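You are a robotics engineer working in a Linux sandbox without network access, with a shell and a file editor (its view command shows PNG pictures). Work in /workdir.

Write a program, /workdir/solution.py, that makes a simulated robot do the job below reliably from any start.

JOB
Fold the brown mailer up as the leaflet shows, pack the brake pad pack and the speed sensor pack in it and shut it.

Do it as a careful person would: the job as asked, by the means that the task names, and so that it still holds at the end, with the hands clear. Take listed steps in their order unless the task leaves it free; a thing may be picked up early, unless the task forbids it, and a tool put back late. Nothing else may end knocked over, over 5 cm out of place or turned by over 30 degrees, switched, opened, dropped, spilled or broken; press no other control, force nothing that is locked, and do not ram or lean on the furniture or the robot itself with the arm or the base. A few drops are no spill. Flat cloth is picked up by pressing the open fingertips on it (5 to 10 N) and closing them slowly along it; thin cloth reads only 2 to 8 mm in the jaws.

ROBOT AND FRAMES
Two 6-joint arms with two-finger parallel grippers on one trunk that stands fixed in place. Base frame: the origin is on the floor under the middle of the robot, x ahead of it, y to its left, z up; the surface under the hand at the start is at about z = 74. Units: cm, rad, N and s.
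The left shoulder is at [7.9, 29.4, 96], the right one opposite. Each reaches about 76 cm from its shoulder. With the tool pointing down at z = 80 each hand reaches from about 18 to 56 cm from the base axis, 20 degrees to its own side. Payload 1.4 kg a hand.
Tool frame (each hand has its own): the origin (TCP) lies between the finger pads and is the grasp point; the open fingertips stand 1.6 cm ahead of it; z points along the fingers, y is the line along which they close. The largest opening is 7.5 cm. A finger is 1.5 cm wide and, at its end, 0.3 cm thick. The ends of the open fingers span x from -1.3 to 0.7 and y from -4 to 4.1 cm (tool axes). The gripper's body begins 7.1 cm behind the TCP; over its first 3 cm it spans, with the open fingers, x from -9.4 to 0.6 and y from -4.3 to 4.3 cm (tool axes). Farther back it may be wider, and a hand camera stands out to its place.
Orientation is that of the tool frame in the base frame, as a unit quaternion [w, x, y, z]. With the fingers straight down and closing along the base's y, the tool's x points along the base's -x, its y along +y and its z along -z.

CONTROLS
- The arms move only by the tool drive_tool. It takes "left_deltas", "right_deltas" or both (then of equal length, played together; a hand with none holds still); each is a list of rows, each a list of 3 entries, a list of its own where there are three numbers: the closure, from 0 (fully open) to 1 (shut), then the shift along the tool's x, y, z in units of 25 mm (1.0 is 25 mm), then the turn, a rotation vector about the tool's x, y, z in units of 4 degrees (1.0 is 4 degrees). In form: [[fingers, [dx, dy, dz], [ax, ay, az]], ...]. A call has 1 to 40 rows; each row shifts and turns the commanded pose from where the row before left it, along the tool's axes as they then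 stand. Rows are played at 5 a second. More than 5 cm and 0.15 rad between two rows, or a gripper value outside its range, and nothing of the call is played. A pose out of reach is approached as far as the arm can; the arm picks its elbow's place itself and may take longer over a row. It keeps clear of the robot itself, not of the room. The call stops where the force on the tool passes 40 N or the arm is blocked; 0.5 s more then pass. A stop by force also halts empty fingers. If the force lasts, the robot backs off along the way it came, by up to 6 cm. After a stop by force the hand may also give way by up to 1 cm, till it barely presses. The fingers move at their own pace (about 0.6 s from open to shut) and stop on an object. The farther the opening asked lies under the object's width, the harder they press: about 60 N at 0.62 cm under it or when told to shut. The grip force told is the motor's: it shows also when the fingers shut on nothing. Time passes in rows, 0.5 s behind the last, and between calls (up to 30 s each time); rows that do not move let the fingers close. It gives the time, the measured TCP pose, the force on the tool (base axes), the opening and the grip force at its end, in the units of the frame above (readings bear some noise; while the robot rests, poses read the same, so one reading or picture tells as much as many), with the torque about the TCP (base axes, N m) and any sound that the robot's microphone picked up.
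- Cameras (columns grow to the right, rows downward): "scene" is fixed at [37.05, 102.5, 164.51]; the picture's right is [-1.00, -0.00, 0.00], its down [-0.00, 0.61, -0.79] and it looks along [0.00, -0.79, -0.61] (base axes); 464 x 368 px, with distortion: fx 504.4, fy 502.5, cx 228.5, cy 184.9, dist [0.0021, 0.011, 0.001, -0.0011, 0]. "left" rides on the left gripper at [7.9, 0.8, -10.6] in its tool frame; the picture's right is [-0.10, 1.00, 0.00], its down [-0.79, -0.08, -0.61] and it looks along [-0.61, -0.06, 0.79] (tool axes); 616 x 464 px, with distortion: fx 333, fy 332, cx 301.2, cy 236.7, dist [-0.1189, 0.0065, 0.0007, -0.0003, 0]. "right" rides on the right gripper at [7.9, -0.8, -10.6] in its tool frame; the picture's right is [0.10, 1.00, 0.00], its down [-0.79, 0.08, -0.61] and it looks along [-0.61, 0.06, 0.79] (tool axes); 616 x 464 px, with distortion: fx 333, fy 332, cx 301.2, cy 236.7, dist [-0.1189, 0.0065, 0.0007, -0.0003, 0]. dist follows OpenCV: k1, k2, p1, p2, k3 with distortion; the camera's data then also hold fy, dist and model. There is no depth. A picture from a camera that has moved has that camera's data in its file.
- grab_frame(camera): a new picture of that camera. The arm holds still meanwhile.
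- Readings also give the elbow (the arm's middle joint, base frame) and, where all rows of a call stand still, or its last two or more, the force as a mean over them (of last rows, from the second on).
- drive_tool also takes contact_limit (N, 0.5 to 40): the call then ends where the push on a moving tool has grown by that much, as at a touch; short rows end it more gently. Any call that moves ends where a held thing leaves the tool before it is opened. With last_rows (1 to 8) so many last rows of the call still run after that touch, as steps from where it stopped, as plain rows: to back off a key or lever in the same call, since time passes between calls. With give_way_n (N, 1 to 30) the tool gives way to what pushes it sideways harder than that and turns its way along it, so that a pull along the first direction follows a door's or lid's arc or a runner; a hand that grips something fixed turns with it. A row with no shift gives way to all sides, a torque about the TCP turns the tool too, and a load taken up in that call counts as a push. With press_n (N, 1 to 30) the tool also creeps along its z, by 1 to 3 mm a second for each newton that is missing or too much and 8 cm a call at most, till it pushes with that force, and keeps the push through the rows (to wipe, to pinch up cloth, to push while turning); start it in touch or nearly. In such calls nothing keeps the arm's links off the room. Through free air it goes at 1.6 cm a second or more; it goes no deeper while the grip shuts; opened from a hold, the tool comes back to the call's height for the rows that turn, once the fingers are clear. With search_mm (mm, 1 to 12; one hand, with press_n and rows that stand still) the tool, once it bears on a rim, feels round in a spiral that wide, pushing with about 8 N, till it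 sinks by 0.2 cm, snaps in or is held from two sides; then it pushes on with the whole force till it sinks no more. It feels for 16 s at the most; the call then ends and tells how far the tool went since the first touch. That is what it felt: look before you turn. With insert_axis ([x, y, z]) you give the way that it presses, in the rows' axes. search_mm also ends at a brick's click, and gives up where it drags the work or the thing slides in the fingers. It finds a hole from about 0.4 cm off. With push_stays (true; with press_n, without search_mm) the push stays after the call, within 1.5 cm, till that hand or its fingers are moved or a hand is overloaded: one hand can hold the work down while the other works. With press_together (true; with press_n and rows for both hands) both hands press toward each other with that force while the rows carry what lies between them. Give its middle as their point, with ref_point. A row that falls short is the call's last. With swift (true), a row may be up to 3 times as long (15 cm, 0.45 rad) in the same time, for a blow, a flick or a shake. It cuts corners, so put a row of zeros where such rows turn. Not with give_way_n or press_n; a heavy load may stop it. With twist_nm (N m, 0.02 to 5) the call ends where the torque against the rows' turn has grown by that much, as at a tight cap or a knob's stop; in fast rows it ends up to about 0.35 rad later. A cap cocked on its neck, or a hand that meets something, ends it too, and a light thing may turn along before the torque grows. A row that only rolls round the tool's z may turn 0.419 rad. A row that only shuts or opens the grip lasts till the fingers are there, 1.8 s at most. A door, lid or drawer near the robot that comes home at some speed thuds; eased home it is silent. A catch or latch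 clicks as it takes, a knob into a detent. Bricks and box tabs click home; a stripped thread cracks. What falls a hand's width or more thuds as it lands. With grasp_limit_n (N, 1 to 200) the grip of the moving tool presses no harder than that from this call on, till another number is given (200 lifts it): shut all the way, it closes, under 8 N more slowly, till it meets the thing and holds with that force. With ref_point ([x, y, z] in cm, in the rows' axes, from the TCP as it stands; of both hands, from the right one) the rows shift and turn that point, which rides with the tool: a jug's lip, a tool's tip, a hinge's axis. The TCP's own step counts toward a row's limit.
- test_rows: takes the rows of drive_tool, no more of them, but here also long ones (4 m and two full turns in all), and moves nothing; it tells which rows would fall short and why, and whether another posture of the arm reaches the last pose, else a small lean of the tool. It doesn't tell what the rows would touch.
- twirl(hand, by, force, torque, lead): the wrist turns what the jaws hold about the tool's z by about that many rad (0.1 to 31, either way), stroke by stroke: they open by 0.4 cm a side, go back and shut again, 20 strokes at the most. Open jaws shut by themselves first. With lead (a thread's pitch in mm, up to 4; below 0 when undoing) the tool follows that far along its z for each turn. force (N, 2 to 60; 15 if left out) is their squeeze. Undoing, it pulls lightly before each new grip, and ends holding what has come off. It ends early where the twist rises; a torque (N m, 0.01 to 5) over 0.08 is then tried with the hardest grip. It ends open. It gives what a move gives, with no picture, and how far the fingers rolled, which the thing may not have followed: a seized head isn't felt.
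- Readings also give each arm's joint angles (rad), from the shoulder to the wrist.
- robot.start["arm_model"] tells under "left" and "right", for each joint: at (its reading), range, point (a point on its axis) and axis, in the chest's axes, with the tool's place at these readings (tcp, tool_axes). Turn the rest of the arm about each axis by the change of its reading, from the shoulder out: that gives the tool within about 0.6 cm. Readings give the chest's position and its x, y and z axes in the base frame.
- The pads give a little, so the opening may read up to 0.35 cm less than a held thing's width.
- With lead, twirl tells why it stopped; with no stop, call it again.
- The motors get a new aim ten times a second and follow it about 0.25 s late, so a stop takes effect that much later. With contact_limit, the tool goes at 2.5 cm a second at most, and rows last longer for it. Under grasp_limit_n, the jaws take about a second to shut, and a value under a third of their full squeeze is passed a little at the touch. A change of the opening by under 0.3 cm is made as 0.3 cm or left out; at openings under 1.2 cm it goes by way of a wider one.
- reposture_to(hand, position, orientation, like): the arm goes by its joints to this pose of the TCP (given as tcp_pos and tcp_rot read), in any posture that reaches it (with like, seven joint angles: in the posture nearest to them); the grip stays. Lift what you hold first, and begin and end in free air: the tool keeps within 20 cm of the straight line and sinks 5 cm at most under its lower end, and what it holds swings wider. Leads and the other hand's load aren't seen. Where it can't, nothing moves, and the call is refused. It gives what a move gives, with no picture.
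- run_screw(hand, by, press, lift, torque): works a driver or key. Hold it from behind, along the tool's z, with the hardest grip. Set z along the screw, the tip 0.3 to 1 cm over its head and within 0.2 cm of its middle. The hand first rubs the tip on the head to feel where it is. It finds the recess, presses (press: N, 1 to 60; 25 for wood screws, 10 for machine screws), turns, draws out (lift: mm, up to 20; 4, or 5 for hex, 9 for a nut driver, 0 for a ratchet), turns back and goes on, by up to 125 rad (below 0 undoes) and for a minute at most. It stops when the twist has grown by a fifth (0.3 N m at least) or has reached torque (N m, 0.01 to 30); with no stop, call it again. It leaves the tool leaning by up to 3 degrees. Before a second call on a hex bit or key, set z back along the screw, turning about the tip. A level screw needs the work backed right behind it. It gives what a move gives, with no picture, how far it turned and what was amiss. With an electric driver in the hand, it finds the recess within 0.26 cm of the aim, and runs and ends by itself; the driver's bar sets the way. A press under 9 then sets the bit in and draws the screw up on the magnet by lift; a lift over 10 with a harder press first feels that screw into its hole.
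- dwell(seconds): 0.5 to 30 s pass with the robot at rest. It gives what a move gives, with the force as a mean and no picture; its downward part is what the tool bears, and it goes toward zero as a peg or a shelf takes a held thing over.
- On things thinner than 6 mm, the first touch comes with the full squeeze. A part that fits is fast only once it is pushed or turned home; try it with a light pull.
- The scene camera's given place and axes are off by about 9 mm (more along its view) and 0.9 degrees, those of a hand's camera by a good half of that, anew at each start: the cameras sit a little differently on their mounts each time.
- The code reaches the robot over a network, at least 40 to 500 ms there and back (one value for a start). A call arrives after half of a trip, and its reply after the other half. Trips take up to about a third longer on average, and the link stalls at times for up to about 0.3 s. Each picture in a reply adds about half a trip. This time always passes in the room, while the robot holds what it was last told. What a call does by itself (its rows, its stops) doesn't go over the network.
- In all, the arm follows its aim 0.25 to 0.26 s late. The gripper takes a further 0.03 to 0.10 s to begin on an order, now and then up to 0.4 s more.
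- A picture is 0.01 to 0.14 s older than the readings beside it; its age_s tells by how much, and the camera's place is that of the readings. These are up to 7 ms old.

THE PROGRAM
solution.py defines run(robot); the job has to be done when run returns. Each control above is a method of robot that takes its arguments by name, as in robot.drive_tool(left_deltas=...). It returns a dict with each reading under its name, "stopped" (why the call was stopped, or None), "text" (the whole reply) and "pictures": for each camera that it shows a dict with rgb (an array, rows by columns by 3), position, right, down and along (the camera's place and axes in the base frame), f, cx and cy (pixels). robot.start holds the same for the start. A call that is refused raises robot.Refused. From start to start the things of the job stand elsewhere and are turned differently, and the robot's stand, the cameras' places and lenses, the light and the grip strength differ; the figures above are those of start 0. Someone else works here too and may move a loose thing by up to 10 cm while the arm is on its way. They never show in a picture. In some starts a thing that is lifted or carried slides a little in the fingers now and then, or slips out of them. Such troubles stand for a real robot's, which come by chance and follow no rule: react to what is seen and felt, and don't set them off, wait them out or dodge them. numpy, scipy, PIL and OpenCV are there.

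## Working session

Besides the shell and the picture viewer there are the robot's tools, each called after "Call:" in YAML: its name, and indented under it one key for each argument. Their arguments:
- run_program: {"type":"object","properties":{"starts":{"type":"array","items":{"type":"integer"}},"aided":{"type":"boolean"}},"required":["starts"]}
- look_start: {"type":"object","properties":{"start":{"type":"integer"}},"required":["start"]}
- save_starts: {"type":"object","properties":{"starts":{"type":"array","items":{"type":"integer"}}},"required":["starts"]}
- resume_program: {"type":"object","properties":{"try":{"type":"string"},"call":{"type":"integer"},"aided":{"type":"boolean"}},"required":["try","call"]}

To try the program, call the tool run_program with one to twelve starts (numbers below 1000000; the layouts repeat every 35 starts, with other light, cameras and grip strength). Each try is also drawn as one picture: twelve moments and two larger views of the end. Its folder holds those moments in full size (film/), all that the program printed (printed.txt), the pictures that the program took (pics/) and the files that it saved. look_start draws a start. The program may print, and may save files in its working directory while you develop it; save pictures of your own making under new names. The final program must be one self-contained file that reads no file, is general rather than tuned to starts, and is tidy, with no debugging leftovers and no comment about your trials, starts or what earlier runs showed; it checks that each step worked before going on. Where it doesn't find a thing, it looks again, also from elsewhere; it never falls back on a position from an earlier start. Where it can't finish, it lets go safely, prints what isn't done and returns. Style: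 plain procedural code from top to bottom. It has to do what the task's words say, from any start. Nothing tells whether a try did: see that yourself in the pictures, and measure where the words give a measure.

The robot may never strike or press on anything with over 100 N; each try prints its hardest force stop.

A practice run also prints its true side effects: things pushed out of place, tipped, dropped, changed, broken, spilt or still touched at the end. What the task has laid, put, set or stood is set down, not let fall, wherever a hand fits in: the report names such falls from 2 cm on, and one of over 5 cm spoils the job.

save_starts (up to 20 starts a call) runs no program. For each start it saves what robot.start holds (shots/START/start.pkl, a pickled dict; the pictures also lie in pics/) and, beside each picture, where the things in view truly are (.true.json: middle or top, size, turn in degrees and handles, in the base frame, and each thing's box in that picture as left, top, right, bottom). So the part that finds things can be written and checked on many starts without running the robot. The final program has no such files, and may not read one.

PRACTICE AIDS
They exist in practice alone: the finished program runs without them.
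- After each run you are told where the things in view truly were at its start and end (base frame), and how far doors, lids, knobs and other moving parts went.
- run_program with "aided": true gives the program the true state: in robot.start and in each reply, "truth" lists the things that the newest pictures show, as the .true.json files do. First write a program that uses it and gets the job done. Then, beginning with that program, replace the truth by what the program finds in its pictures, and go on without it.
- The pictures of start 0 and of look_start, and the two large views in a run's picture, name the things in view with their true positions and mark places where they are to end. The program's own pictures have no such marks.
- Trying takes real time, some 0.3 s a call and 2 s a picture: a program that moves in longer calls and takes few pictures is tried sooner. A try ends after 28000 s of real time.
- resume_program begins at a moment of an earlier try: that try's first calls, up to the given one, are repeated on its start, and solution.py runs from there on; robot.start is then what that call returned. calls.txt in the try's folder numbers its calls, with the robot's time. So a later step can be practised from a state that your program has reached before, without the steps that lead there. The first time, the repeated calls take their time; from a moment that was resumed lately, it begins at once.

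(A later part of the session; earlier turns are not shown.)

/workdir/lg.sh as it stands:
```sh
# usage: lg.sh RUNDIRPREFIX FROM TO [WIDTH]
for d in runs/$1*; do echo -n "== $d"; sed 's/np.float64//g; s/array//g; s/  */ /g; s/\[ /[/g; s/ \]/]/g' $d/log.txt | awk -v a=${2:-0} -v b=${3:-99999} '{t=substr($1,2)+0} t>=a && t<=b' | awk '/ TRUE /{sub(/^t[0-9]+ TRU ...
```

Call:
run_program:
  starts: [27,28,29,30,31,32,33,34]
  aided: true

```text
start 27: the program crashed; ended at 1382 s after 718 calls; force stops 1, the hardest at 40 N; side effects: none; picture: runs/138_start27/film.png
truly, at the start (base frame, cm): brown mailer middle [45.6, -26.8, 74.1], turned 140.0 degrees; brake pad pack middle [52.7, -5.6, 74.8], turned -168.0 degrees; brown mailer inside top [45.4, -27.2, 74.3], turned 140.0 degrees; speed sensor pack middle [14.5, -46.7, 74.8], turned -48.0 degrees; brown mailer tuck flap middle [29.5, -45.9, 74.1], turned to -0.0 degrees (shut 90.0, open 0.0); brown mailer lid middle [34.7, -39.8, 74.1], turned to -0.0 degrees (shut 90.0, open 0.0); brown mailer right lid wing middle [26.7, -33.1, 74.1], turned to 0.0 degrees (shut 90.0, open 0.0); brown mailer left lid wing middle [42.5, -46.5, 74.1], turned to 0.0 degrees (shut 90.0, open 0.0); leaflet middle [51.6, -60.0, 87.3], turned -149.0 degrees; brown mailer back wall middle [40.1, -33.4, 74.1], turned to -0.0 degrees (shut 90.0, open 0.0); brown mailer right back ear middle [31.4, -25.8, 74.1], turned to 0.0 degrees (shut 90.0, open 0.0)
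truly, at the end (base frame, cm): brown mailer middle [42.2, -5.7, 74.1], turned -85.0 degrees; brake pad pack middle [42.4, -2.8, 75.1], turned -175.0 degrees; brown mailer inside top [42.6, -5.6, 74.3], turned -85.0 degrees; speed sensor pack middle [43.0, -8.6, 75.1], turned 5.0 degrees; brown mailer right lid wing middle [48.8, -15.5, 85.5], turned to 0.3 degrees (shut 90.0, open 0.0); brown mailer right back ear middle [46.1, -14.4, 76.9], turned to 89.5 degrees (shut 90.0, open 0.0); brown mailer right wall top middle [42.9, -14.6, 80.0], turned to 82.4 degrees (shut 90.0, open 0.0); brown mailer right outer wall middle [43.0, -15.0, 77.1], turned to 89.6 degrees (shut 90.0, open 0.0); brown mailer right inner wall middle [42.9, -14.3, 77.2], turned to 96.8 degrees (shut 90.0, open 0.0); brown mailer lid middle [48.0, -5.2, 85.4], turned to -1.1 degrees (shut 90.0, open 0.0); brown mailer tuck flap middle [45.9, -5.3, 92.1], turned to 64.9 degrees (shut 90.0, open 0.0); brown mailer right front ear middle [39.8, -14.9, 76.9], turned to 89.5 degrees (shut 90.0, open 0.0); brown mailer back wall middle [47.8, -5.2, 77.1], turned to 89.6 degrees (shut 90.0, open 0.0); brown mailer left lid wing middle [45.2, 2.7, 85.6], turned to 92.9 degrees (shut 90.0, open 0.0); brown mailer left wall top middle [41.4, 3.3, 80.0], turned to 82.1 degrees (shut 90.0, open 0.0); brown mailer front wall middle [36.5, -6.1, 77.0], turned to 89.4 degrees (shut 90.0, open 0.0)
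truly, parts that move: brown mailer tuck flap turns from 90 (shut) to 0 (open) degrees: -0 at the start, -0 to 122.5 on the way, 64.9 at the end; brown mailer lid turns from 90 (shut) to 0 (open) degrees: -0 at the start, -3.2 to 1.7 on the way, -1.1 at the end; brown mailer right lid wing turns from 90 (shut) to 0 (open) degrees: 0 at the start, 0 to 0.6 on the way, 0.3 at the end; brown mailer left lid wing turns from 90 (shut) to 0 (open) degrees: 0 at the start, 0 to 166 on the way, 92.9 at the end; brown mailer back wall turns from 90 (shut) to 0 (open) degrees: -0 at the start, -0 to 135.3 on the way, 89.6 at the end; brown mailer right back ear turns from 90 (shut) to 0 (open) degrees: 0 at the start, -0.2 to 155.4 on the way, 89.5 at the end; brown mailer right inner wall turns from 90 (shut) to 0 (open) degrees: 0 at the start, 0 to 108.6 on the way, 96.8 at the end; brown mailer right wall top turns from 90 (shut) to 0 (open) degrees: 0 at the start, 0 to 99.2 on the way, 82.4 at the end
fold the back ear: the hands find no room for this
fold a wing: the mailer is not where it was
fold a wing: the mailer is not where it was
GAVE UP the right arm was stopped on its way
Traceback (most recent call last):
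  File "solution.py", line 2296, in run
    begin(robot); stages(0); wait(10); peek('end',('left','right'))
                  ~~~~~~^^^
  File "solution.py", line 2290, in stages
    withdraw()
    ~~~~~~~~^^
  File "solution.py", line 1053, in withdraw
    travel(hand, rest)
    ~~~~~~^^^^^^^^^^^^
  File "solution.py", line 677, in travel
    raise Hitch("the %s arm was stopped on its way" % hand)
<run_path>.Hitch: the right arm was stopped on its way

start 28: the program ran to its end; ended at 1498 s after 717 calls; force stops 1, the hardest at 40 N; side effects: none; picture: runs/138_start28/film.png
truly, at the start (base frame, cm): brown mailer middle [47.7, 6.5, 74.1], turned 33.0 degrees; brake pad pack middle [58.0, 29.0, 74.8], turned 179.0 degrees; brown mailer inside top [47.5, 6.9, 74.3], turned 33.0 degrees; speed sensor pack middle [44.7, -31.2, 74.8], turned 38.0 degrees; brown mailer left inner wall middle [32.0, -3.6, 74.1], turned to 0.0 degrees (shut 90.0, open 0.0); brown mailer left wall top middle [34.7, -1.9, 74.1], turned to 0.0 degrees (shut 90.0, open 0.0); brown mailer left front ear middle [42.6, -6.8, 74.1], turned to -0.0 degrees (shut 90.0, open 0.0); brown mailer left outer wall middle [37.4, -0.1, 74.1], turned to -0.0 degrees (shut 90.0, open 0.0); brown mailer left back ear middle [33.5, 7.4, 74.1], turned to 0.0 degrees (shut 90.0, open 0.0); brown mailer front wall middle [52.3, -0.6, 74.1], turned to 0.0 degrees (shut 90.0, open 0.0); brown mailer tuck flap middle [34.1, 27.5, 74.1], turned to -0.0 degrees (shut 90.0, open 0.0); brown mailer left lid wing middle [29.8, 15.2, 74.1], turned to 0.0 degrees (shut 90.0, open 0.0); brown mailer back wall middle [43.1, 13.7, 74.1], turned to -0.0 degrees (shut 90.0, open 0.0);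 folded riding shorts middle [48.8, 79.0, 76.4], turned -89.0 degrees; folded riding shorts middle [48.1, 79.3, 74.8], turned -91.0 degrees; brown mailer right lid wing middle [47.1, 26.4, 74.1], turned to 0.0 degrees (shut 90.0, open 0.0)
truly, at the end (base frame, cm): brown mailer right wall top middle [40.2, -9.0, 80.0], turned to 81.3 degrees (shut 90.0, open 0.0); brown mailer left wall top middle [40.8, 9.0, 80.0], turned to 81.7 degrees (shut 90.0, open 0.0); brown mailer right outer wall middle [40.1, -9.4, 77.1], turned to 89.6 degrees (shut 90.0, open 0.0); brown mailer right inner wall middle [40.2, -8.7, 77.2], turned to 97.9 degrees (shut 90.0, open 0.0); brown mailer right lid wing middle [40.2, -8.1, 77.6], turned to 92.9 degrees (shut 90.0, open 0.0); brown mailer left outer wall middle [40.8, 9.3, 77.1], turned to 89.6 degrees (shut 90.0, open 0.0); brown mailer left inner wall middle [40.7, 8.6, 77.2], turned to 97.5 degrees (shut 90.0, open 0.0); brown mailer left lid wing middle [40.8, 8.1, 77.6], turned to 92.9 degrees (shut 90.0, open 0.0); brown mailer lid middle [40.5, 0.0, 79.7], turned to 91.3 degrees (shut 90.0, open 0.0); brown mailer front wall middle [34.8, 0.2, 77.0], turned to 89.4 degrees (shut 90.0, open 0.0); brown mailer tuck flap middle [35.1, 0.1, 77.0], turned to 88.3 degrees (shut 90.0, open 0.0); brown mailer back wall middle [46.0, -0.2, 77.1], turned to 91.0 degrees (shut 90.0, open 0.0)
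truly, parts that move: brown mailer left inner wall turns from 90 (shut) to 0 (open) degrees: 0 at the start, 0 to 108.9 on the way, 97.5 at the end; brown mailer left wall top turns from 90 (shut) to 0 (open) degrees: 0 at the start, 0 to 99.7 on the way, 81.7 at the end; brown mailer left front ear turns from 90 (shut) to 0 (open) degrees: -0 at the start, -7.3 to 166.4 on the way, 89.5 at the end; brown mailer left outer wall turns from 90 (shut) to 0 (open) degrees: -0 at the start, -0.8 to 90.5 on the way, 89.6 at the end; brown mailer left back ear turns from 90 (shut) to 0 (open) degrees: 0 at the start, -0.5 to 157.6 on the way, 89.5 at the end; brown mailer front wall turns from 90 (shut) to 0 (open) degrees: 0 at the start, -9.2 to 139.9 on the way, 89.4 at the end; brown mailer tuck flap turns from 90 (shut) to 0 (open) degrees: -0 at the start, -0.3 to 137.4 on the way, 88.3 at the end; brown mailer left lid wing turns from 90 (shut) to 0 (open) degrees: 0 at the start, 0 to 162 on the way, 92.9 at the end

start 29: the program ran to its end; ended at 1593 s after 759 calls; force stops 0; side effects: none; picture: runs/138_start29/film.png
truly, at the start (base frame, cm): brown mailer middle [39.9, 13.7, 74.1], turned -169.0 degrees; brake pad pack middle [44.4, 36.4, 74.8], turned -109.0 degrees; brown mailer inside top [40.0, 13.3, 74.3], turned -169.0 degrees; speed sensor pack middle [37.7, -23.9, 74.8], turned 37.0 degrees; brown mailer right lid wing middle [32.9, -4.9, 74.1], turned to 0.0 degrees (shut 90.0, open 0.0); brown mailer right back ear middle [30.2, 3.3, 74.1], turned to 0.0 degrees (shut 90.0, open 0.0); brown mailer right wall top middle [24.7, 10.9, 74.1], turned to -0.0 degrees (shut 90.0, open 0.0); brown mailer right inner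 wall middle [21.5, 10.3, 74.1], turned to -0.0 degrees (shut 90.0, open 0.0); brown mailer right outer wall middle [27.8, 11.5, 74.1], turned to -0.0 degrees (shut 90.0, open 0.0); brown mailer lid middle [43.0, -2.9, 74.1], turned to -0.0 degrees (shut 90.0, open 0.0); brown mailer back wall middle [41.5, 5.3, 74.1], turned to -0.0 degrees (shut 90.0, open 0.0); brown mailer tuck flap middle [44.5, -10.8, 74.1], turned to -0.0 degrees (shut 90.0, open 0.0); brown mailer right front ear middle [27.0, 19.9, 74.1], turned to -0.0 degrees (shut 90.0, open 0.0); brown mailer left lid wing middle [53.2, -1.1, 74.1], turned to 0.0 degrees (shut 90.0, open 0.0); brown mailer left back ear middle [52.7, 7.6, 74.1], turned to 0.0 degrees (shut 90.0, open 0.0); brown mailer front wall middle [38.3, 22.1, 74.1], turned to 0.0 degrees (shut 90.0, open 0.0)
truly, at the end (base frame, cm): brown mailer left wall top middle [39.3, 9.4, 80.0], turned to 80.7 degrees (shut 90.0, open 0.0); brown mailer right wall top middle [40.1, -8.7, 80.0], turned to 81.4 degrees (shut 90.0, open 0.0); brown mailer left outer wall middle [39.3, 9.7, 77.1], turned to 89.6 degrees (shut 90.0, open 0.0); brown mailer right outer wall middle [40.1, -9.0, 77.1], turned to 89.6 degrees (shut 90.0, open 0.0); brown mailer left inner wall middle [39.3, 9.0, 77.2], turned to 98.5 degrees (shut 90.0, open 0.0); brown mailer left lid wing middle [39.4, 8.5, 77.6], turned to 91.5 degrees (shut 90.0, open 0.0); brown mailer right inner wall middle [40.1, -8.3, 77.2], turned to 97.8 degrees (shut 90.0, open 0.0); brown mailer right lid wing middle [40.1, -7.7, 77.6], turned to 92.9 degrees (shut 90.0, open 0.0); brown mailer lid middle [39.7, 0.4, 79.7], turned to 90.9 degrees (shut 90.0, open 0.0); brown mailer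 tuck flap middle [34.4, 0.1, 77.0], turned to 90.9 degrees (shut 90.0, open 0.0); brown mailer front wall middle [34.0, 0.1, 77.0], turned to 89.3 degrees (shut 90.0, open 0.0); brown mailer back wall middle [45.3, 0.6, 77.1], turned to 91.1 degrees (shut 90.0, open 0.0)
truly, parts that move: brown mailer right lid wing turns from 90 (shut) to 0 (open) degrees: 0 at the start, 0 to 163.4 on the way, 92.9 at the end; brown mailer right back ear turns from 90 (shut) to 0 (open) degrees: 0 at the start, -0.1 to 149.1 on the way, 89.5 at the end; brown mailer right wall top turns from 90 (shut) to 0 (open) degrees: -0 at the start, -1.2 to 98.8 on the way, 81.4 at the end; brown mailer right inner wall turns from 90 (shut) to 0 (open) degrees: -0 at the start, -0 to 110.6 on the way, 97.8 at the end; brown mailer right outer wall turns from 90 (shut) to 0 (open) degrees: -0 at the start, -1.3 to 90.5 on the way, 89.6 at the end; brown mailer lid turns from 90 (shut) to 0 (open) degrees: -0 at the start, -3.2 to 91.3 on the way, 90.9 at the end; brown mailer back wall turns from 90 (shut) to 0 (open) degrees: -0 at the start, -0 to 136.2 on the way, 91.1 at the end; brown mailer tuck flap turns from 90 (shut) to 0 (open) degrees: -0 at the start, -0 to 151.4 on the way, 90.9 at the end
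set the brake pad pack aside: the fingers did not close on the pack
fold the back ear: the mailer is not where it was

start 30: the program ran to its end; ended at 1421 s after 680 calls; force stops 0; side effects: none; picture: runs/138_start30/film.png
truly, at the start (base frame, cm): brown mailer middle [31.7, -5.4, 74.1], turned -83.0 degrees; brake pad pack middle [38.2, 33.4, 74.8], turned 130.0 degrees; brown mailer inside top [32.1, -5.3, 74.3], turned -83.0 degrees; speed sensor pack middle [56.5, -26.1, 74.8], turned 179.0 degrees; brown mailer left inner wall middle [29.6, 13.2, 74.1], turned to 0.0 degrees (shut 90.0, open 0.0); brown mailer left wall top middle [29.9, 10.0, 74.1], turned to 0.0 degrees (shut 90.0, open 0.0); brown mailer left back ear middle [38.8, 7.0, 74.1], turned to 0.0 degrees (shut 90.0, open 0.0); brown mailer left outer wall middle [30.3, 6.8, 74.1], turned to -0.0 degrees (shut 90.0, open 0.0); brown mailer left lid wing middle [47.5, 6.9, 74.1], turned to 0.0 degrees (shut 90.0, open 0.0); brown mailer left front ear middle [22.0, 5.1, 74.1], turned to -0.0 degrees (shut 90.0, open 0.0); brown mailer back wall middle [40.2, -4.4, 74.1], turned to -0.0 degrees (shut 90.0, open 0.0); brown mailer lid middle [48.6, -3.4, 74.1], turned to -0.0 degrees (shut 90.0, open 0.0); brown mailer front wall middle [23.3, -6.3, 74.1], turned to 0.0 degrees (shut 90.0, open 0.0); brown mailer tuck flap middle [56.5, -2.5, 74.1], turned to -0.0 degrees (shut 90.0, open 0.0); brown mailer right inner wall middle [33.9, -23.9, 74.1], turned to 0.0 degrees (shut 90.0, open 0.0); brown mailer right wall top middle [33.5, -20.7, 74.1], turned to 0.0 degrees (shut 90.0, open 0.0)
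truly, at the end (base frame, cm): brown mailer left wall top middle [39.4, 9.1, 80.0], turned to 80.8 degrees (shut 90.0, open 0.0); brown mailer right wall top middle [39.4, -9.0, 80.0], turned to 85.0 degrees (shut 90.0, open 0.0); brown mailer left outer wall middle [39.4, 9.4, 77.1], turned to 89.6 degrees (shut 90.0, open 0.0); brown mailer left inner wall middle [39.4, 8.7, 77.2], turned to 98.4 degrees (shut 90.0, open 0.0); brown mailer left lid wing middle [39.4, 8.1, 77.6], turned to 93.1 degrees (shut 90.0, open 0.0); brown mailer right outer wall middle [39.4, -9.3, 77.1], turned to 89.5 degrees (shut 90.0, open 0.0); brown mailer right inner wall middle [39.4, -8.6, 77.2], turned to 94.2 degrees (shut 90.0, open 0.0); brown mailer right lid wing middle [39.5, -8.0, 77.6], turned to 93.7 degrees (shut 90.0, open 0.0); brown mailer lid middle [39.5, 0.0, 79.7], turned to 91.2 degrees (shut 90.0, open 0.0); brown mailer front wall middle [33.7, 0.0, 77.0], turned to 89.3 degrees (shut 90.0, open 0.0); brown mailer tuck flap middle [34.1, 0.0, 77.0], turned to 89.7 degrees (shut 90.0, open 0.0); brown mailer back wall middle [45.0, 0.0, 77.1], turned to 91.1 degrees (shut 90.0, open 0.0)
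truly, parts that move: brown mailer left inner wall turns from 90 (shut) to 0 (open) degrees: 0 at the start, 0 to 107.8 on the way, 98.4 at the end; brown mailer left wall top turns from 90 (shut) to 0 (open) degrees: 0 at the start, 0 to 99.4 on the way, 80.8 at the end; brown mailer left back ear turns from 90 (shut) to 0 (open) degrees: 0 at the start, -0.4 to 156.7 on the way, 89.5 at the end; brown mailer left outer wall turns from 90 (shut) to 0 (open) degrees: -0 at the start, -0.3 to 90.5 on the way, 89.6 at the end; brown mailer left lid wing turns from 90 (shut) to 0 (open) degrees: 0 at the start, 0 to 163.1 on the way, 93.1 at the end; brown mailer left front ear turns from 90 (shut) to 0 (open) degrees: -0 at the start, -25 to 169.8 on the way, 89.5 at the end; brown mailer back wall turns from 90 (shut) to 0 (open) degrees: -0 at the start, -0.1 to 134.5 on the way, 91.1 at the end; brown mailer lid turns from 90 (shut) to 0 (open) degrees: -0 at the start, -3.7 to 91.3 on the way, 91.2 at the end

start 31: the program ran to its end; ended at 1287 s after 679 calls; force stops 1, the hardest at 40 N; side effects: none; picture: runs/138_start31/film.png
truly, at the start (base frame, cm): brown mailer middle [47.5, 3.9, 74.1], turned -138.0 degrees; brake pad pack middle [37.1, 24.5, 74.8], turned 94.0 degrees; brown mailer inside top [47.8, 3.6, 74.3], turned -138.0 degrees; speed sensor pack middle [46.4, -30.8, 74.8], turned -178.0 degrees; brown mailer right inner wall middle [33.6, -8.6, 74.1], turned to 0.0 degrees (shut 90.0, open 0.0); brown mailer right wall top middle [36.0, -6.4, 74.1], turned to 0.0 degrees (shut 90.0, open 0.0); brown mailer right outer wall middle [38.4, -4.3, 74.1], turned to -0.0 degrees (shut 90.0, open 0.0); brown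 mailer right back ear middle [44.6, -10.0, 74.1], turned to 0.0 degrees (shut 90.0, open 0.0); brown mailer right front ear middle [33.3, 2.5, 74.1], turned to -0.0 degrees (shut 90.0, open 0.0); brown mailer right lid wing middle [51.2, -15.7, 74.1], turned to 0.0 degrees (shut 90.0, open 0.0); brown mailer back wall middle [53.2, -2.5, 74.1], turned to -0.0 degrees (shut 90.0, open 0.0); brown mailer front wall middle [41.8, 10.2, 74.1], turned to 0.0 degrees (shut 90.0, open 0.0); brown mailer lid middle [58.8, -8.7, 74.1], turned to -0.0 degrees (shut 90.0, open 0.0); brown mailer tuck flap middle [64.2, -14.7, 74.1], turned to -0.0 degrees (shut 90.0, open 0.0); brown mailer left back ear middle [61.7, 5.3, 74.1], turned to 0.0 degrees (shut 90.0, open 0.0); brown mailer left outer wall middle [56.6, 12.1, 74.1], turned to -0.0 degrees (shut 90.0, open 0.0)
truly, at the end (base frame, cm): brown mailer left wall top middle [40.8, 9.6, 80.0], turned to 81.1 degrees (shut 90.0, open 0.0); brown mailer right wall top middle [41.1, -8.4, 80.0], turned to 82.4 degrees (shut 90.0, open 0.0); brown mailer left outer wall middle [40.8, 9.9, 77.1], turned to 89.6 degrees (shut 90.0, open 0.0); brown mailer left inner wall middle [40.8, 9.2, 77.2], turned to 98.1 degrees (shut 90.0, open 0.0); brown mailer left lid wing middle [40.8, 8.7, 77.6], turned to 91.3 degrees (shut 90.0, open 0.0); brown mailer right outer wall middle [41.1, -8.8, 77.1], turned to 89.6 degrees (shut 90.0, open 0.0); brown mailer right lid wing middle [41.2, -7.6, 77.6], turned to 89.2 degrees (shut 90.0, open 0.0); brown mailer right inner wall middle [41.1, -8.0, 77.2], turned to 96.9 degrees (shut 90.0, open 0.0); brown mailer lid middle [41.0, 0.6, 79.7], turned to 91.2 degrees (shut 90.0, open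 0.0); brown mailer front wall middle [35.3, 0.5, 77.0], turned to 89.4 degrees (shut 90.0, open 0.0); brown mailer tuck flap middle [35.6, 0.5, 77.0], turned to 88.4 degrees (shut 90.0, open 0.0); brown mailer back wall middle [46.5, 0.7, 77.1], turned to 91.0 degrees (shut 90.0, open 0.0)
truly, parts that move: brown mailer right inner wall turns from 90 (shut) to 0 (open) degrees: 0 at the start, 0 to 99.3 on the way, 96.9 at the end; brown mailer right wall top turns from 90 (shut) to 0 (open) degrees: 0 at the start, 0 to 99.2 on the way, 82.4 at the end; brown mailer right outer wall turns from 90 (shut) to 0 (open) degrees: -0 at the start, -1 to 90.5 on the way, 89.6 at the end; brown mailer right back ear turns from 90 (shut) to 0 (open) degrees: 0 at the start, -0.2 to 153.9 on the way, 89.5 at the end; brown mailer right front ear turns from 90 (shut) to 0 (open) degrees: -0 at the start, -24.2 to 171.2 on the way, 89.5 at the end; brown mailer right lid wing turns from 90 (shut) to 0 (open) degrees: 0 at the start, 0 to 158.4 on the way, 89.2 at the end; brown mailer back wall turns from 90 (shut) to 0 (open) degrees: -0 at the start, -0 to 135.2 on the way, 91 at the end; brown mailer front wall turns from 90 (shut) to 0 (open) degrees: 0 at the start, -8.7 to 146.8 on the way, 89.4 at the end
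pack the speed sensor pack: the right hand was held up

start 32: the program ran to its end; ended at 1234 s after 664 calls; force stops 0; side effects: none; picture: runs/138_start32/film.png
truly, at the start (base frame, cm): brown mailer middle [48.6, -1.2, 74.1], turned 154.0 degrees; brake pad pack middle [52.9, 29.2, 74.8], turned -109.0 degrees; brown mailer inside top [48.4, -1.6, 74.3], turned 154.0 degrees; speed sensor pack middle [37.3, -35.3, 74.8], turned 125.0 degrees; brown mailer right inner wall middle [31.8, 6.9, 74.1], turned to 0.0 degrees (shut 90.0, open 0.0); brown mailer right wall top middle [34.6, 5.5, 74.1], turned to 0.0 degrees (shut 90.0, open 0.0); brown mailer tuck flap middle [37.8, -23.7, 74.1], turned to -0.0 degrees (shut 90.0, open 0.0); brown mailer lid middle [41.3, -16.5, 74.1], turned to -0.0 degrees (shut 90.0, open 0.0); brown mailer right outer wall middle [37.6, 4.1, 74.1], turned to -0.0 degrees (shut 90.0, open 0.0); brown mailer right lid wing middle [31.9, -12.1, 74.1], turned to 0.0 degrees (shut 90.0, open 0.0); brown mailer right front ear middle [41.9, 11.3, 74.1], turned to -0.0 degrees (shut 90.0, open 0.0); brown mailer right back ear middle [34.6, -3.8, 74.1], turned to 0.0 degrees (shut 90.0, open 0.0); brown mailer back wall middle [44.9, -8.9, 74.1], turned to -0.0 degrees (shut 90.0, open 0.0); brown mailer left lid wing middle [50.5, -21.0, 74.1], turned to 0.0 degrees (shut 90.0, open 0.0); brown mailer front wall middle [52.3, 6.5, 74.1], turned to 0.0 degrees (shut 90.0, open 0.0); brown mailer left back ear middle [55.3, -13.8, 74.1], turned to 0.0 degrees (shut 90.0, open 0.0)
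truly, at the end (base frame, cm): brown mailer middle [40.1, -0.2, 74.1], turned -91.0 degrees; brown mailer right wall top middle [39.9, -9.2, 80.0], turned to 81.8 degrees (shut 90.0, open 0.0); brown mailer left wall top middle [40.3, 8.8, 80.0], turned to 81.5 degrees (shut 90.0, open 0.0); brown mailer right outer wall middle [39.9, -9.6, 77.1], turned to 89.6 degrees (shut 90.0, open 0.0); brown mailer right inner wall middle [39.9, -8.8, 77.2], turned to 97.4 degrees (shut 90.0, open 0.0); brown mailer right lid wing middle [40.0, -8.3, 77.6], turned to 92.9 degrees (shut 90.0, open 0.0); brown mailer left outer wall middle [40.3, 9.1, 77.1], turned to 89.6 degrees (shut 90.0, open 0.0); brown mailer left inner wall middle [40.3, 8.4, 77.2], turned to 97.7 degrees (shut 90.0, open 0.0); brown mailer left lid wing middle [40.3, 7.9, 77.6], turned to 91.7 degrees (shut 90.0, open 0.0); brown mailer lid middle [40.2, -0.2, 79.8], turned to 90.9 degrees (shut 90.0, open 0.0); brown mailer tuck flap middle [34.7, -0.1, 77.0], turned to 88.7 degrees (shut 90.0, open 0.0); brown mailer front wall middle [34.4, -0.1, 77.0], turned to 89.4 degrees (shut 90.0, open 0.0); brown mailer back wall middle [45.7, -0.3, 77.1], turned to 91.0 degrees (shut 90.0, open 0.0)
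truly, parts that move: brown mailer right inner wall turns from 90 (shut) to 0 (open) degrees: 0 at the start, 0 to 109.6 on the way, 97.4 at the end; brown mailer right wall top turns from 90 (shut) to 0 (open) degrees: 0 at the start, -1.2 to 98.6 on the way, 81.8 at the end; brown mailer tuck flap turns from 90 (shut) to 0 (open) degrees: -0 at the start, -0 to 140 on the way, 88.7 at the end; brown mailer lid turns from 90 (shut) to 0 (open) degrees: -0 at the start, -3.4 to 91.5 on the way, 90.9 at the end; brown mailer right outer wall turns from 90 (shut) to 0 (open) degrees: -0 at the start, -0.3 to 90.5 on the way, 89.6 at the end; brown mailer right lid wing turns from 90 (shut) to 0 (open) degrees: 0 at the start, 0 to 164.2 on the way, 92.9 at the end; brown mailer right front ear turns from 90 (shut) to 0 (open) degrees: -0 at the start, -10.9 to 168.5 on the way, 89.5 at the end; brown mailer right back ear turns from 90 (shut) to 0 (open) degrees: 0 at the start, 0 to 151.3 on the way, 89.5 at the end

start 33: the program ran to its end; ended at 1126 s after 493 calls; force stops 1, the hardest at 40 N; side effects: none; picture: runs/138_start33/film.png
truly, at the start (base frame, cm): brown mailer middle [26.2, 26.5, 74.1], turned -27.0 degrees; brake pad pack middle [23.5, 59.7, 74.8], turned 145.0 degrees; brown mailer inside top [26.4, 26.9, 74.3], turned -27.0 degrees; speed sensor pack middle [51.4, 31.2, 74.8], turned 0.0 degrees; brown mailer back wall middle [30.1, 34.2, 74.1], turned to -0.0 degrees (shut 90.0, open 0.0); brown mailer lid middle [33.8, 41.7, 74.1], turned to -0.0 degrees (shut 90.0, open 0.0); brown mailer left back ear middle [19.7, 39.2, 74.1], turned to 0.0 degrees (shut 90.0, open 0.0); brown mailer left lid wing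 middle [24.7, 46.4, 74.1], turned to 0.0 degrees (shut 90.0, open 0.0); brown mailer left outer wall middle [15.2, 32.1, 74.1], turned to -0.0 degrees (shut 90.0, open 0.0); brown mailer tuck flap middle [37.5, 48.8, 74.1], turned to -0.0 degrees (shut 90.0, open 0.0); brown mailer right front ear middle [32.6, 13.8, 74.1], turned to -0.0 degrees (shut 90.0, open 0.0); brown mailer right lid wing middle [43.1, 37.1, 74.1], turned to 0.0 degrees (shut 90.0, open 0.0); brown mailer right back ear middle [40.2, 28.8, 74.1], turned to 0.0 degrees (shut 90.0, open 0.0); brown mailer front wall middle [22.3, 18.9, 74.1], turned to 0.0 degrees (shut 90.0, open 0.0); brown mailer right outer wall middle [37.1, 21.0, 74.1], turned to -0.0 degrees (shut 90.0, open 0.0); brown mailer right wall top middle [40.0, 19.5, 74.1], turned to 0.0 degrees (shut 90.0, open 0.0)
truly, at the end (base frame, cm): brown mailer middle [45.3, 2.6, 74.2], turned 169.0 degrees; brake pad pack middle [23.5, 59.7, 74.8], turned 145.0 degrees; brown mailer inside top [45.3, 2.2, 74.3], turned 169.0 degrees; speed sensor pack middle [9.5, 65.3, 74.8], turned 84.0 degrees; brown mailer right inner wall middle [27.0, 6.2, 74.2], turned to -0.0 degrees (shut 90.0, open 0.0); brown mailer right wall top middle [30.1, 5.6, 74.2], turned to 0.3 degrees (shut 90.0, open 0.0); brown mailer right front ear middle [35.7, 13.1, 74.2], turned to 0.1 degrees (shut 90.0, open 0.0); brown mailer right back ear middle [32.4, -3.4, 74.2], turned to 0.3 degrees (shut 90.0, open 0.0); brown mailer right outer wall middle [33.3, 5.0, 74.2], turned to 0.1 degrees (shut 90.0, open 0.0); brown mailer front wall middle [47.0, 11.0, 74.2], turned to -0.1 degrees (shut 90.0, open 0.0); brown mailer right lid wing middle [31.9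, -12.1, 74.2], turned to 0.3 degrees (shut 90.0, open 0.0); brown mailer left front ear middle [58.2, 8.6, 74.2], turned to 0.5 degrees (shut 90.0, open 0.0); brown mailer back wall middle [43.7, -5.8, 74.2], turned to 0.0 degrees (shut 90.0, open 0.0); leaflet middle [51.6, 61.9, 87.3], turned -52.0 degrees; brown mailer lid middle [42.0, -14.0, 74.1], turned to -0.0 degrees (shut 90.0, open 0.0); brown mailer left outer wall middle [57.4, 0.2, 74.2], turned to 0.0 degrees (shut 90.0, open 0.0)
truly, parts that move: brown mailer back wall turns from 90 (shut) to 0 (open) degrees: -0 at the start, -0.1 to 0.1 on the way, 0 at the end; brown mailer lid turns from 90 (shut) to 0 (open) degrees: -0 at the start, -0.2 to 0.1 on the way, -0 at the end; brown mailer left back ear turns from 90 (shut) to 0 (open) degrees: 0 at the start, 0 to 0.6 on the way, 0.4 at the end; brown mailer left lid wing turns from 90 (shut) to 0 (open) degrees: 0 at the start, 0 to 0.7 on the way, 0.6 at the end; brown mailer left outer wall turns from 90 (shut) to 0 (open) degrees: -0 at the start, -0 to 0.3 on the way, 0 at the end; brown mailer tuck flap turns from 90 (shut) to 0 (open) degrees: -0 at the start, -0 to 0.6 on the way, 0.5 at the end; brown mailer right front ear turns from 90 (shut) to 0 (open) degrees: -0 at the start, -0 to 0.2 on the way, 0.1 at the end; brown mailer right lid wing turns from 90 (shut) to 0 (open) degrees: 0 at the start, 0 to 0.4 on the way, 0.3 at the end
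set the speed sensor pack aside: the pack has moved
set the speed sensor pack aside: the pack has moved
turn the blank: the mailer is not where it was
turn the blank: the mailer is not where it was
turn the blank: the mailer is not where it was
turn the blank: the mailer is not where it was
turn the blank: the mailer is not where it was
raise the front and back walls: the front wall's edge does not come up
raise the front and back walls: the front wall's edge does not come up
raise the front and back walls: the mailer is not where it was
raise the front and back walls: the front wall's edge does not come up
raise the front and back walls: the front wall's edge does not come up
GAVE UP could not raise the front and back walls

start 34: the program ran to its end; ended at 1467 s after 706 calls; force stops 0; side effects: none; picture: runs/138_start34/film.png
truly, at the start (base frame, cm): brown mailer middle [35.6, -10.0, 74.1], turned 26.0 degrees; brake pad pack middle [34.4, 21.7, 74.8], turned 163.0 degrees; brown mailer inside top [35.4, -9.6, 74.3], turned 26.0 degrees; speed sensor pack middle [41.0, -28.7, 74.8], turned 71.0 degrees; brown mailer front wall middle [39.3, -17.7, 74.1], turned to 0.0 degrees (shut 90.0, open 0.0); brown mailer left front ear middle [28.9, -22.6, 74.1], turned to -0.0 degrees (shut 90.0, open 0.0); brown mailer left outer wall middle [24.6, -15.3, 74.1], turned to -0.0 degrees (shut 90.0, open 0.0); brown mailer left wall top middle [21.7, -16.7, 74.1], turned to -0.0 degrees (shut 90.0, open 0.0); brown mailer lid middle [28.2, 5.3, 74.1], turned to -0.0 degrees (shut 90.0, open 0.0); brown mailer left inner wall middle [18.8, -18.1, 74.1], turned to -0.0 degrees (shut 90.0, open 0.0); brown mailer tuck flap middle [24.8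, 12.5, 74.1], turned to -0.0 degrees (shut 90.0, open 0.0); brown mailer right front ear middle [49.6, -12.6, 74.1], turned to -0.0 degrees (shut 90.0, open 0.0); brown mailer left back ear middle [21.6, -7.4, 74.1], turned to 0.0 degrees (shut 90.0, open 0.0); brown mailer left lid wing middle [18.9, 0.8, 74.1], turned to 0.0 degrees (shut 90.0, open 0.0); brown mailer back wall middle [31.9, -2.3, 74.1], turned to -0.0 degrees (shut 90.0, open 0.0); brown mailer right lid wing middle [37.5, 9.8, 74.1], turned to 0.0 degrees (shut 90.0, open 0.0)
truly, at the end (base frame, cm): brown mailer left wall top middle [39.9, 9.1, 80.0], turned to 81.0 degrees (shut 90.0, open 0.0); brown mailer right wall top middle [39.9, -8.9, 80.0], turned to 82.9 degrees (shut 90.0, open 0.0); brown mailer left outer wall middle [39.9, 9.5, 77.1], turned to 89.6 degrees (shut 90.0, open 0.0); brown mailer left lid wing middle [39.9, 8.3, 77.7], turned to 90.4 degrees (shut 90.0, open 0.0); brown mailer left inner wall middle [39.9, 8.7, 77.2], turned to 98.2 degrees (shut 90.0, open 0.0); brown mailer right outer wall middle [39.9, -9.3, 77.1], turned to 89.6 degrees (shut 90.0, open 0.0); brown mailer right lid wing middle [39.9, -8.1, 77.7], turned to 91.1 degrees (shut 90.0, open 0.0); brown mailer right inner wall middle [39.9, -8.5, 77.2], turned to 96.3 degrees (shut 90.0, open 0.0); brown mailer lid middle [39.9, 0.1, 79.8], turned to 90.5 degrees (shut 90.0, open 0.0); brown mailer tuck flap middle [34.5, 0.1, 77.1], turned to 89.0 degrees (shut 90.0, open 0.0); brown mailer front wall middle [34.2, 0.1, 77.0], turned to 89.5 degrees (shut 90.0, open 0.0); brown mailer back wall middle [45.5, 0.1, 77.1], turned to 91.0 degrees (shut 90.0, open 0.0)
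truly, parts that move: brown mailer front wall turns from 90 (shut) to 0 (open) degrees: 0 at the start, -8.9 to 145 on the way, 89.5 at the end; brown mailer left front ear turns from 90 (shut) to 0 (open) degrees: -0 at the start, -18.7 to 165 on the way, 89.5 at the end; brown mailer left outer wall turns from 90 (shut) to 0 (open) degrees: -0 at the start, -0.6 to 90.7 on the way, 89.6 at the end; brown mailer left wall top turns from 90 (shut) to 0 (open) degrees: -0 at the start, -0 to 99.7 on the way, 81 at the end; brown mailer lid turns from 90 (shut) to 0 (open) degrees: -0 at the start, -3 to 91.5 on the way, 90.5 at the end; brown mailer left inner wall turns from 90 (shut) to 0 (open) degrees: -0 at the start, -0 to 110.9 on the way, 98.2 at the end; brown mailer tuck flap turns from 90 (shut) to 0 (open) degrees: -0 at the start, -0.9 to 139.1 on the way, 89 at the end; brown mailer right front ear turns from 90 (shut) to 0 (open) degrees: -0 at the start, -18.7 to 171.1 on the way, 89.5 at the end
```

```bash
cd /workdir; sh lg.sh 138_start33 0 1200 170 | cut -c1-170
```

```text
== runs/138_start33
t19 obs18 llllllrr 0.84 [26.7 26.6 -26.7] err[0.5 0.1 0.2] 
t19 pack brake (([23.9, 60.5, 73.8]), 145, (1.7), (0.39)) ([23.5, 59.7, 74.8], 145.0)
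t19 pack speed (([51.9, 31.6, 73.8]), -1, (1.7), (0.43)) ([51.4, 31.2, 74.8], 0.0)
t19 places [48. 10. 159.5] [43. 6. -86.4]
t33 plan left 1.00 [0. -1. 0.] tilt0 az0 
t38 pack speed (([53.8, 27.4, 73.9]), 2, (1.7), (0.12)) ([53.7, 25.7, 74.8], 2.0)
t38 ! set the speed sensor pack aside: the pack has moved
t46 obs28 lr 0.62 [26.2 26.4 -26.7] err[0. -0.1 0.2]  M28
t46 plan left 1.00 [0. -1. 0.] tilt2 az90 
t51 pack speed (([55.6, 23.1, 73.9]), 5, (1.7), (0.21)) ([54.9, 23.1, 74.8], 3.0)
t51 ! set the speed sensor pack aside: the pack has moved
t60 obs36 lr 0.12 LOST [26.2 26.4 -26.7] err[0. -0.1 0.2] 
t119 obs52 lllrrr 0.74 [26.5 26.4 -27.2] err[0.3 -0.1 -0.3] fe-=118/-0 top-=120/0 cpu7 M52
t119 plan left 0.88 [0. -1. 0.] tilt8 az90 
t131 pack speed (([55.5, 22.9, 73.9]), 3, (1.7), (0.14)) ([54.9, 23.1, 74.8], 3.0)
t155 pack speed (([9.9, 65.9, 73.9]), 84, (1.7), (0.15)) ([9.5, 65.3, 74.8], 84.0)
t159 obs72 lr 0.57 LOST [26.5 26.4 -27.2] err[0.3 -0.1 -0.4] fe-=118/-0 
t226 obs90 lllrrr 0.77 [26.5 26.3 -27.2] err[0.4 -0.2 -0.3] fe-=117/-0 top-=95/0 cpu7 M90
t226 plan left 0.48 [-3. 14. 0.] tilt15 az90 | [12. 0. 0.] tilt28 az120
t242 obs93 lr 0.71 [26.5 26.3 -27.1] err[0.4 -0.2 -0.1] top-=98/0 inner-=98/0 
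t254 obs97 lr 0.87 [26.4 26.4 -27.1] err[0.3 -0.1 -0.3] inner+=5/0 
t298 obs110 lr 0.74 [49.6 9.9 -100.2] err[0.2 -0.5 -0.5] fe-=117/0 top-=99/0 inner-=99/0  M110
t298 plan left 0.90 [-12. 0. 0.] tilt15 az60 | [12. 0. 0.] tilt28 az90
t305 obs113 lr 0.12 LOST [49.6 9.9 -100.2] err[0.2 -0.5 -0.5] top-=99/0 inner-=99/0 fe-=117/0 
t305 ! turn the blank: the mailer is not where it was
t314 obs119 lr 0.74 [49.5 9.9 -100.] err[0.1 -0.5 -0.3] fe-=117/0 top-=99/0 inner-=99/0  M119
t314 plan left 0.23 [-12. 0. 0.] tilt15 az120 | [12. 0. 0.] tilt15 az120
t324 obs122 lr 0.66 [49.5 9.8 -100.3] err[0.1 -0.6 -0.6] inner+=6/-0 fe-=119/0 
t331 obs125 lr 0.54 LOST [49.5 9.8 -100.3] err[0.1 -0.6 -0.6] top-=98/0 inner-=98/0 inner+=6/-0 fe-=119/0 
t331 ! turn the blank: the mailer is not where it was
t355 obs135 lr 0.75 [49.5 9.8 -100.4] err[0.1 -0.6 -0.7] fe-=120/0 top-=98/0 inner-=98/0  M135
t355 plan left 0.89 [-12. 0. 0.] tilt15 az60 | [12. 0. 0.] tilt28 az90
t361 obs138 lr 0.12 LOST [49.5 9.8 -100.4] err[0.1 -0.6 -0.6] top-=98/0 inner-=98/0 fe-=120/0 
t361 ! turn the blank: the mailer is not where it was
t370 obs144 lr 0.75 [49.5 9.8 -100.2] err[0.1 -0.6 -0.5] fe-=120/0 top-=98/0 inner-=98/0  M144
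t370 plan left 0.24 [-12. 0. 0.] tilt15 az120 | [12. 0. 0.] tilt15 az120
t380 obs147 lr 0.65 [49.5 9.7 -100.4] err[0.1 -0.7 -0.7] inner+=6/-0 fe-=120/0 
t387 obs150 lr 0.53 LOST [49.5 9.7 -100.4] err[0.1 -0.7 -0.7] top-=95/0 inner-=95/0 inner+=6/-0 fe-=120/0 
t387 ! turn the blank: the mailer is not where it was
t411 obs160 lr 0.74 [49.5 9.7 -100.3] err[0.1 -0.7 -0.6] fe-=120/0 top-=95/0 inner-=95/0  M160
t411 plan left 0.23 [-12. 0. 0.] tilt15 az120 | [12. 0. 0.] tilt15 az120
t421 obs163 lr 0.64 [49.5 9.8 -100.4] err[0.1 -0.6 -0.6] inner+=6/-0 fe-=121/0 
t428 obs166 lr 0.53 LOST [49.5 9.8 -100.4] err[0.1 -0.6 -0.6] top-=93/0 inner+=6/-0 inner-=94/0 fe-=121/0 
t428 ! turn the blank: the mailer is not where it was
t452 obs176 lr 0.74 [49.5 9.7 -100.4] err[0.1 -0.7 -0.7] fe-=121/0 top-=93/0 inner-=94/0  M176
t452 plan left 0.89 [-12. 0. 0.] tilt15 az60 | [12. 0. 0.] tilt28 az90
t461 obs179 lr 0.67 [49.4 9.7 -100.6] err[0. -0.7 -0.9] top-=93/0 inner-=94/0 fe-=121/0 
t470 obs182 lr 0.78 [49.4 9.8 -100.4] err[0. -0.6 -0.6] top-=93/0 inner-=94/0 inner+=5/-0 fe-=122/0 
t501 obs193 lr 0.78 [47.6 11.4 -126.1] err[0. -0.7 -0.6] fe-=122/0 top-=94/0 inner-=93/0 inner+=5/-0  M193
t501 plan left 0.22 [5. -8. 0.] tilt15 az90 | [3. 14. 0.] tilt28 az120
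t510 obs196 lr 0.82 [47.7 11.5 -126.1] err[0.1 -0.6 -0.6] inner+=6/-0 
t521 obs200 lr 0.73 [47.7 11.6 -125.9] err[0.1 -0.5 -0.5] inner+=6/-0 
t551 obs211 lr 0.82 [47.6 9. -165.6] err[-0.2 -0.7 -0.7] inner+=6/-0 fe-=122/0 top-=96/0  M211
t551 plan left 0.50 [5. -8. 0.] tilt15 az150 | [3. 14. 0.] tilt28 az150
t560 obs214 lr 0.74 [47.7 9.1 -165.5] err[-0.1 -0.6 -0.7] inner+=5/-0 
t566 obs217 lr 0.68 [47.8 9.2 -165.4] err[0. -0.5 -0.7] inner+=4/-0 
t580 travel left 79 -0.12
t594 obs228 lr 0.78 [47.9 10.2 -182.9] err[0.2 -0.5 -0.8] inner+=4/-0 fe-=124/0 top-=100/0  M228
t594 plan left 0.48 [11. -8. 0.] tilt0 az0 | [-3. 14. 0.] tilt28 az150
t602 obs231 lr 0.73 [47.9 10.3 -182.6] err[0.2 -0.4 -0.5] top-=103/0 inner-=90/0 
t608 obs234 lr 0.63 [47.9 10.3 -182.6] err[0.2 -0.5 -0.6] inner+=4/-0 
t634 obs245 lr 0.78 [48. 9.8 -198.5] err[0.2 -0.4 -0.5] inner+=4/-0 fe-=122/0  M245
t704 obs269 lllllrrrrr 0.71 [47.9 9.7 -198.5] err[0.1 -0.5 -0.6] fe-=121/0 top-=105/0 
t704 DONE lay_out tuck=2 inner+=3 fe-=121 top-=105 inner-=86 M269
t704 plan left 0.74 [0. 0. 0.] tilt90 az120 | [3. 9.2 0.] tilt50 az-120
t714 obs272 lr 0.65 [47.9 9.8 -198.5] err[0.2 -0.4 -0.6] 
t722 STOP row 9 (right hand): the arm was blocked 
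t722 at right [41.9 2.4 74.5] [3.4 9. 0.5] q [0.9 0.7 2.2 -0.7 -0.1 1.] F [-1.6 -1.3 5.3] want [0. 0. -20.] sured one
t724 STOP row 9 (right hand): the arm was blocked 
t724 at right [42.3 2.8 74.7] [3.1 8.5 0.7] q [0.9 0.7 2.2 -0.7 -0.1 1.] F [-0.4 -1. 5.] want [0. 0. -20.] sured one
t728 STOP row 10 (right hand): the arm was blocked 
t728 at right [42. 2.5 74.7] [3.3 8.8 0.7] q [0.9 0.7 2.2 -0.7 -0.1 1.] F [-1.7 -3.3 4.2] want [0. 0. -20.] asured one
t733 obs283 lr 0.61 [48. 9.6 -198.7] err[0.3 -0.6 -0.9] fe-=119/0 
t752 obs295 lr 0.26 LOST [48. 9.6 -198.7] err[1.5 3.4 -1.3] back=18/0 fe-=119/0 base=18/0 
t754 obs298 lr 0.25 LOST [48. 9.6 -198.7] err[1.5 3.4 -1.3] back=18/0 fe-=119/0 base=18/0 
t757 obs301 lr 0.28 LOST [48. 9.6 -198.7] err[1.5 3.4 -1.3] back=18/0 fe-=119/0 base=18/0 
t759 obs304 lr 0.31 LOST [48. 9.6 -198.7] err[1.5 3.4 -1.3] back=18/0 fe-=119/0 base=18/0 
t759 ! raise the front and back walls: the front wall's edge does not come up
t784 obs315 lr 0.75 [46.2 5.6 -197.5] err[0.1 -0.4 -0.5] front=0/-0 fe-=118/0 back=3/0 base=2/0  M315
t784 plan left 0.37 [0. 0. 0.] tilt90 az130 | [3. 8.4 0.] tilt50 az-120
t795 obs319 lr 0.65 [46.2 5.6 -197.6] err[0.1 -0.4 -0.7] 
t799 STOP row 10 (right hand): the arm was blocked 
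t799 at right [40.7 -1.1 74.6] [3.2 8. 0.6] q [0.8 0.7 2.4 -0.8 -0. 1.] F [1.4 0.9 4.] want [0. 0. -20.] asured one
t802 STOP row 9 (right hand): the arm was blocked 
t802 at right [40.8 -1. 74.6] [3.1 7.9 0.6] q [0.8 0.7 2.4 -0.8 -0. 1.] F [0.9 -2.2 5.6] want [0. 0. -20.] sured one
t805 STOP row 9 (right hand): the arm was blocked 
t805 at right [40.8 -1. 74.7] [3.1 7.9 0.7] q [0.8 0.7 2.4 -0.8 -0. 1.] F [-0.2 0. 2.9] want [0. 0. -20.] sured one
t810 obs326 lr 0.62 [46.3 5.6 -197.7] err[0.2 -0.4 -0.6] fe-=117/0 
t820 STOP row 5 (left hand): the force on the tool passed its limit at 40 N (the readings 
t820 at left [44.6 11.9 74.7] [3.6 -5.4 0.7] q [-0.3 0.9 1.5 0.7 -0.3 0.] F [-2.7 -2.9 1.9] want [-3.6 -11.4 -3.] dings are from after the stop); the commanded pose is no
t826 miss l 2.06 [-30. 16. 33. -77. -29. 67.] [6. 42. 109. -6. -54. 17.]
t826 obs340 lr 0.26 LOST [46.3 5.6 -197.7] err[1.6 4.3 -4.2] back=18/-0 fe-=117/0 base=18/0 
t828 obs343 lr 0.29 LOST [46.3 5.6 -197.7] err[1.6 4.3 -4.2] back=18/-0 fe-=117/0 base=18/0 
t831 obs346 lr 0.21 LOST [46.3 5.6 -197.7] err[1.6 4.3 -4.2] back=18/-0 fe-=117/0 base=18/0 
t833 obs349 lr 0.35 LOST [46.3 5.6 -197.7] err[1.6 4.3 -4.2] back=18/-0 fe-=117/0 base=18/0 
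t833 ! raise the front and back walls: the front wall's edge does not come up
t856 obs360 lr 0.74 [44.5 1.1 -193.8] err[-0.1 -0.2 -0.4] front=0/0 back=2/0 fe-=117/0 base=1/0  M360
t856 plan left 0.42 [11. -8. 0.] tilt15 az180 | [-4. 3. 0.] tilt28 az-150
t869 obs364 lr 0.63 [44.5 0.9 -193.7] err[-0.1 -0.3 -0.3] top-=109/0 fe-=117/0 inner-=87/-0 
t875 obs367 lr 0.52 LOST [44.5 0.9 -193.7] err[-0.1 -0.4 -0.3] top-=109/0 fe-=117/0 
t875 ! raise the front and back walls: the mailer is not where it was
t899 obs378 lr 0.76 [44.5 1.2 -193.5] err[-0.1 -0.1 -0.1] front=0/0 fe-=117/0 back=1/0 base=1/0  M378
t899 plan left 0.41 [5. -8. 0.] tilt28 az90 | [-4. 3. 0.] tilt28 az-150
t911 obs382 lr 0.63 [44.5 1. -193.6] err[-0.1 -0.2 -0.2] top-=111/0 fe-=117/0 inner-=87/-0 
t918 obs385 lr 0.62 [44.6 0.9 -193.9] err[-0.1 -0.3 -0.5] top-=111/0 fe-=115/0 inner-=87/-0 
t951 obs397 lr 0.78 [48.7 9.9 -196.1] err[0.1 -0.4 -0.5] front=0/0 fe-=115/1 back=3/0 base=3/0  M397
t951 plan left 0.75 [0. 0. 0.] tilt90 az120 | [3. 9.2 0.] tilt50 az-120
t962 obs400 lr 0.67 [48.8 9.9 -196.1] err[0.2 -0.3 -0.5] 
t969 STOP row 10 (right hand): the arm was blocked 
t969 at right [43.4 2.1 74.6] [2.9 9. 0.6] q [0.8 0.7 2.2 -0.7 -0. 1.] F [0.9 -0.4 2.8] want [0. 0. -20.] asured one
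t972 STOP row 9 (right hand): the arm was blocked 
t972 at right [43.5 2.3 74.8] [2.9 8.8 0.8] q [0.8 0.7 2.2 -0.7 -0. 1.] F [0.1 -1.8 3.6] want [0. 0. -20.] sured one
t975 STOP row 10 (right hand): the arm was blocked 
t975 at right [43.4 2.3 74.8] [3. 8.8 0.8] q [0.8 0.7 2.2 -0.7 -0. 1.] F [0.7 -0.8 4.7] want [0. 0. -20.] asured one
t980 obs410 lr 0.60 [48.8 10. -195.9] err[0.2 -0.3 -0.3] fe-=111/1 
t1001 obs424 lr 0.23 LOST [48.8 10. -195.9] err[1.3 3.9 -1.4] back=18/0 fe-=111/1 base=18/0 
t1003 obs427 lr 0.19 LOST [48.8 10. -195.9] err[1.3 3.9 -1.4] back=18/0 fe-=111/1 base=18/0 
t1006 obs430 lr 0.29 LOST [48.8 10. -195.9] err[1.3 3.9 -1.4] back=18/0 fe-=111/1 base=18/0 
t1008 obs433 lr 0.29 LOST [48.8 10. -195.9] err[1.3 3.9 -1.4] back=18/0 fe-=111/1 base=18/0 
t1008 ! raise the front and back walls: the front wall's edge does not come up
t1033 obs444 lr 0.75 [46.7 5.1 -193.9] err[0.1 -0.4 -0.4] front=0/0 fe-=111/1 back=2/0 base=1/0  M444
t1033 plan left 0.44 [0. 0. 0.] tilt90 az130 | [5. 9.2 0.] tilt50 az-120
t1045 obs448 lr 0.68 [46.7 5.3 -194.] err[0.2 -0.3 -0.5] front=4/0 
t1049 STOP row 10 (right hand): the arm was blocked 
t1049 at right [39.6 -1.9 74.6] [5.2 8.7 0.6] q [0.8 0.6 2.5 -0.9 0. 1.1] F [0.9 0.5 2.9] want [0. 0. -20.] asured one
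t1052 STOP row 10 (right hand): the arm was blocked 
t1052 at right [39.6 -2. 74.7] [5.1 8.8 0.7] q [0.8 0.6 2.5 -0.9 0. 1.] F [-0.5 -1. 3.8] want [0. 0. -20.] asured one
t1055 STOP row 9 (right hand): the arm was blocked 
t1055 at right [39.5 -2. 74.6] [5.2 8.8 0.6] q [0.8 0.6 2.5 -0.9 0. 1.] F [0.6 -1.3 5.2] want [0. 0. -20.] sured one
t1060 obs455 lr 0.63 [46.6 5.2 -193.8] err[0.2 -0.3 -0.4] front=4/0 fe-=110/0 
t1082 obs470 lr 0.20 LOST [46.6 5.2 -193.8] err[0.9 2.4 -2.1] back=18/0 front=4/-0 fe-=110/0 base=18/0 
t1084 obs473 lr 0.17 LOST [46.6 5.2 -193.8] err[0.9 2.4 -2.1] back=18/0 front=4/-0 fe-=110/0 base=18/0 
t1087 obs476 lr 0.19 LOST [46.6 5.2 -193.8] err[0.9 2.4 -2.1] back=18/0 front=4/-0 fe-=110/0 base=18/0 
t1089 obs479 lr 0.22 LOST [46.6 5.2 -193.8] err[0.9 2.4 -2.1] back=18/0 front=4/-0 fe-=110/0 base=18/0 
t1089 ! raise the front and back walls: the front wall's edge does not come up
t1114 obs490 lr 0.77 [45.4 2.4 -191.5] err[0. -0.2 -0.2] front=0/-0 fe-=110/0 back=1/0 base=1/0  M490
t1114 GAVE UP could not raise the front and back walls
t1114 ! GAVE UP could not raise the front and back walls => end [45.3 2.6 -191.2] top-?=116 inner-?=83
```

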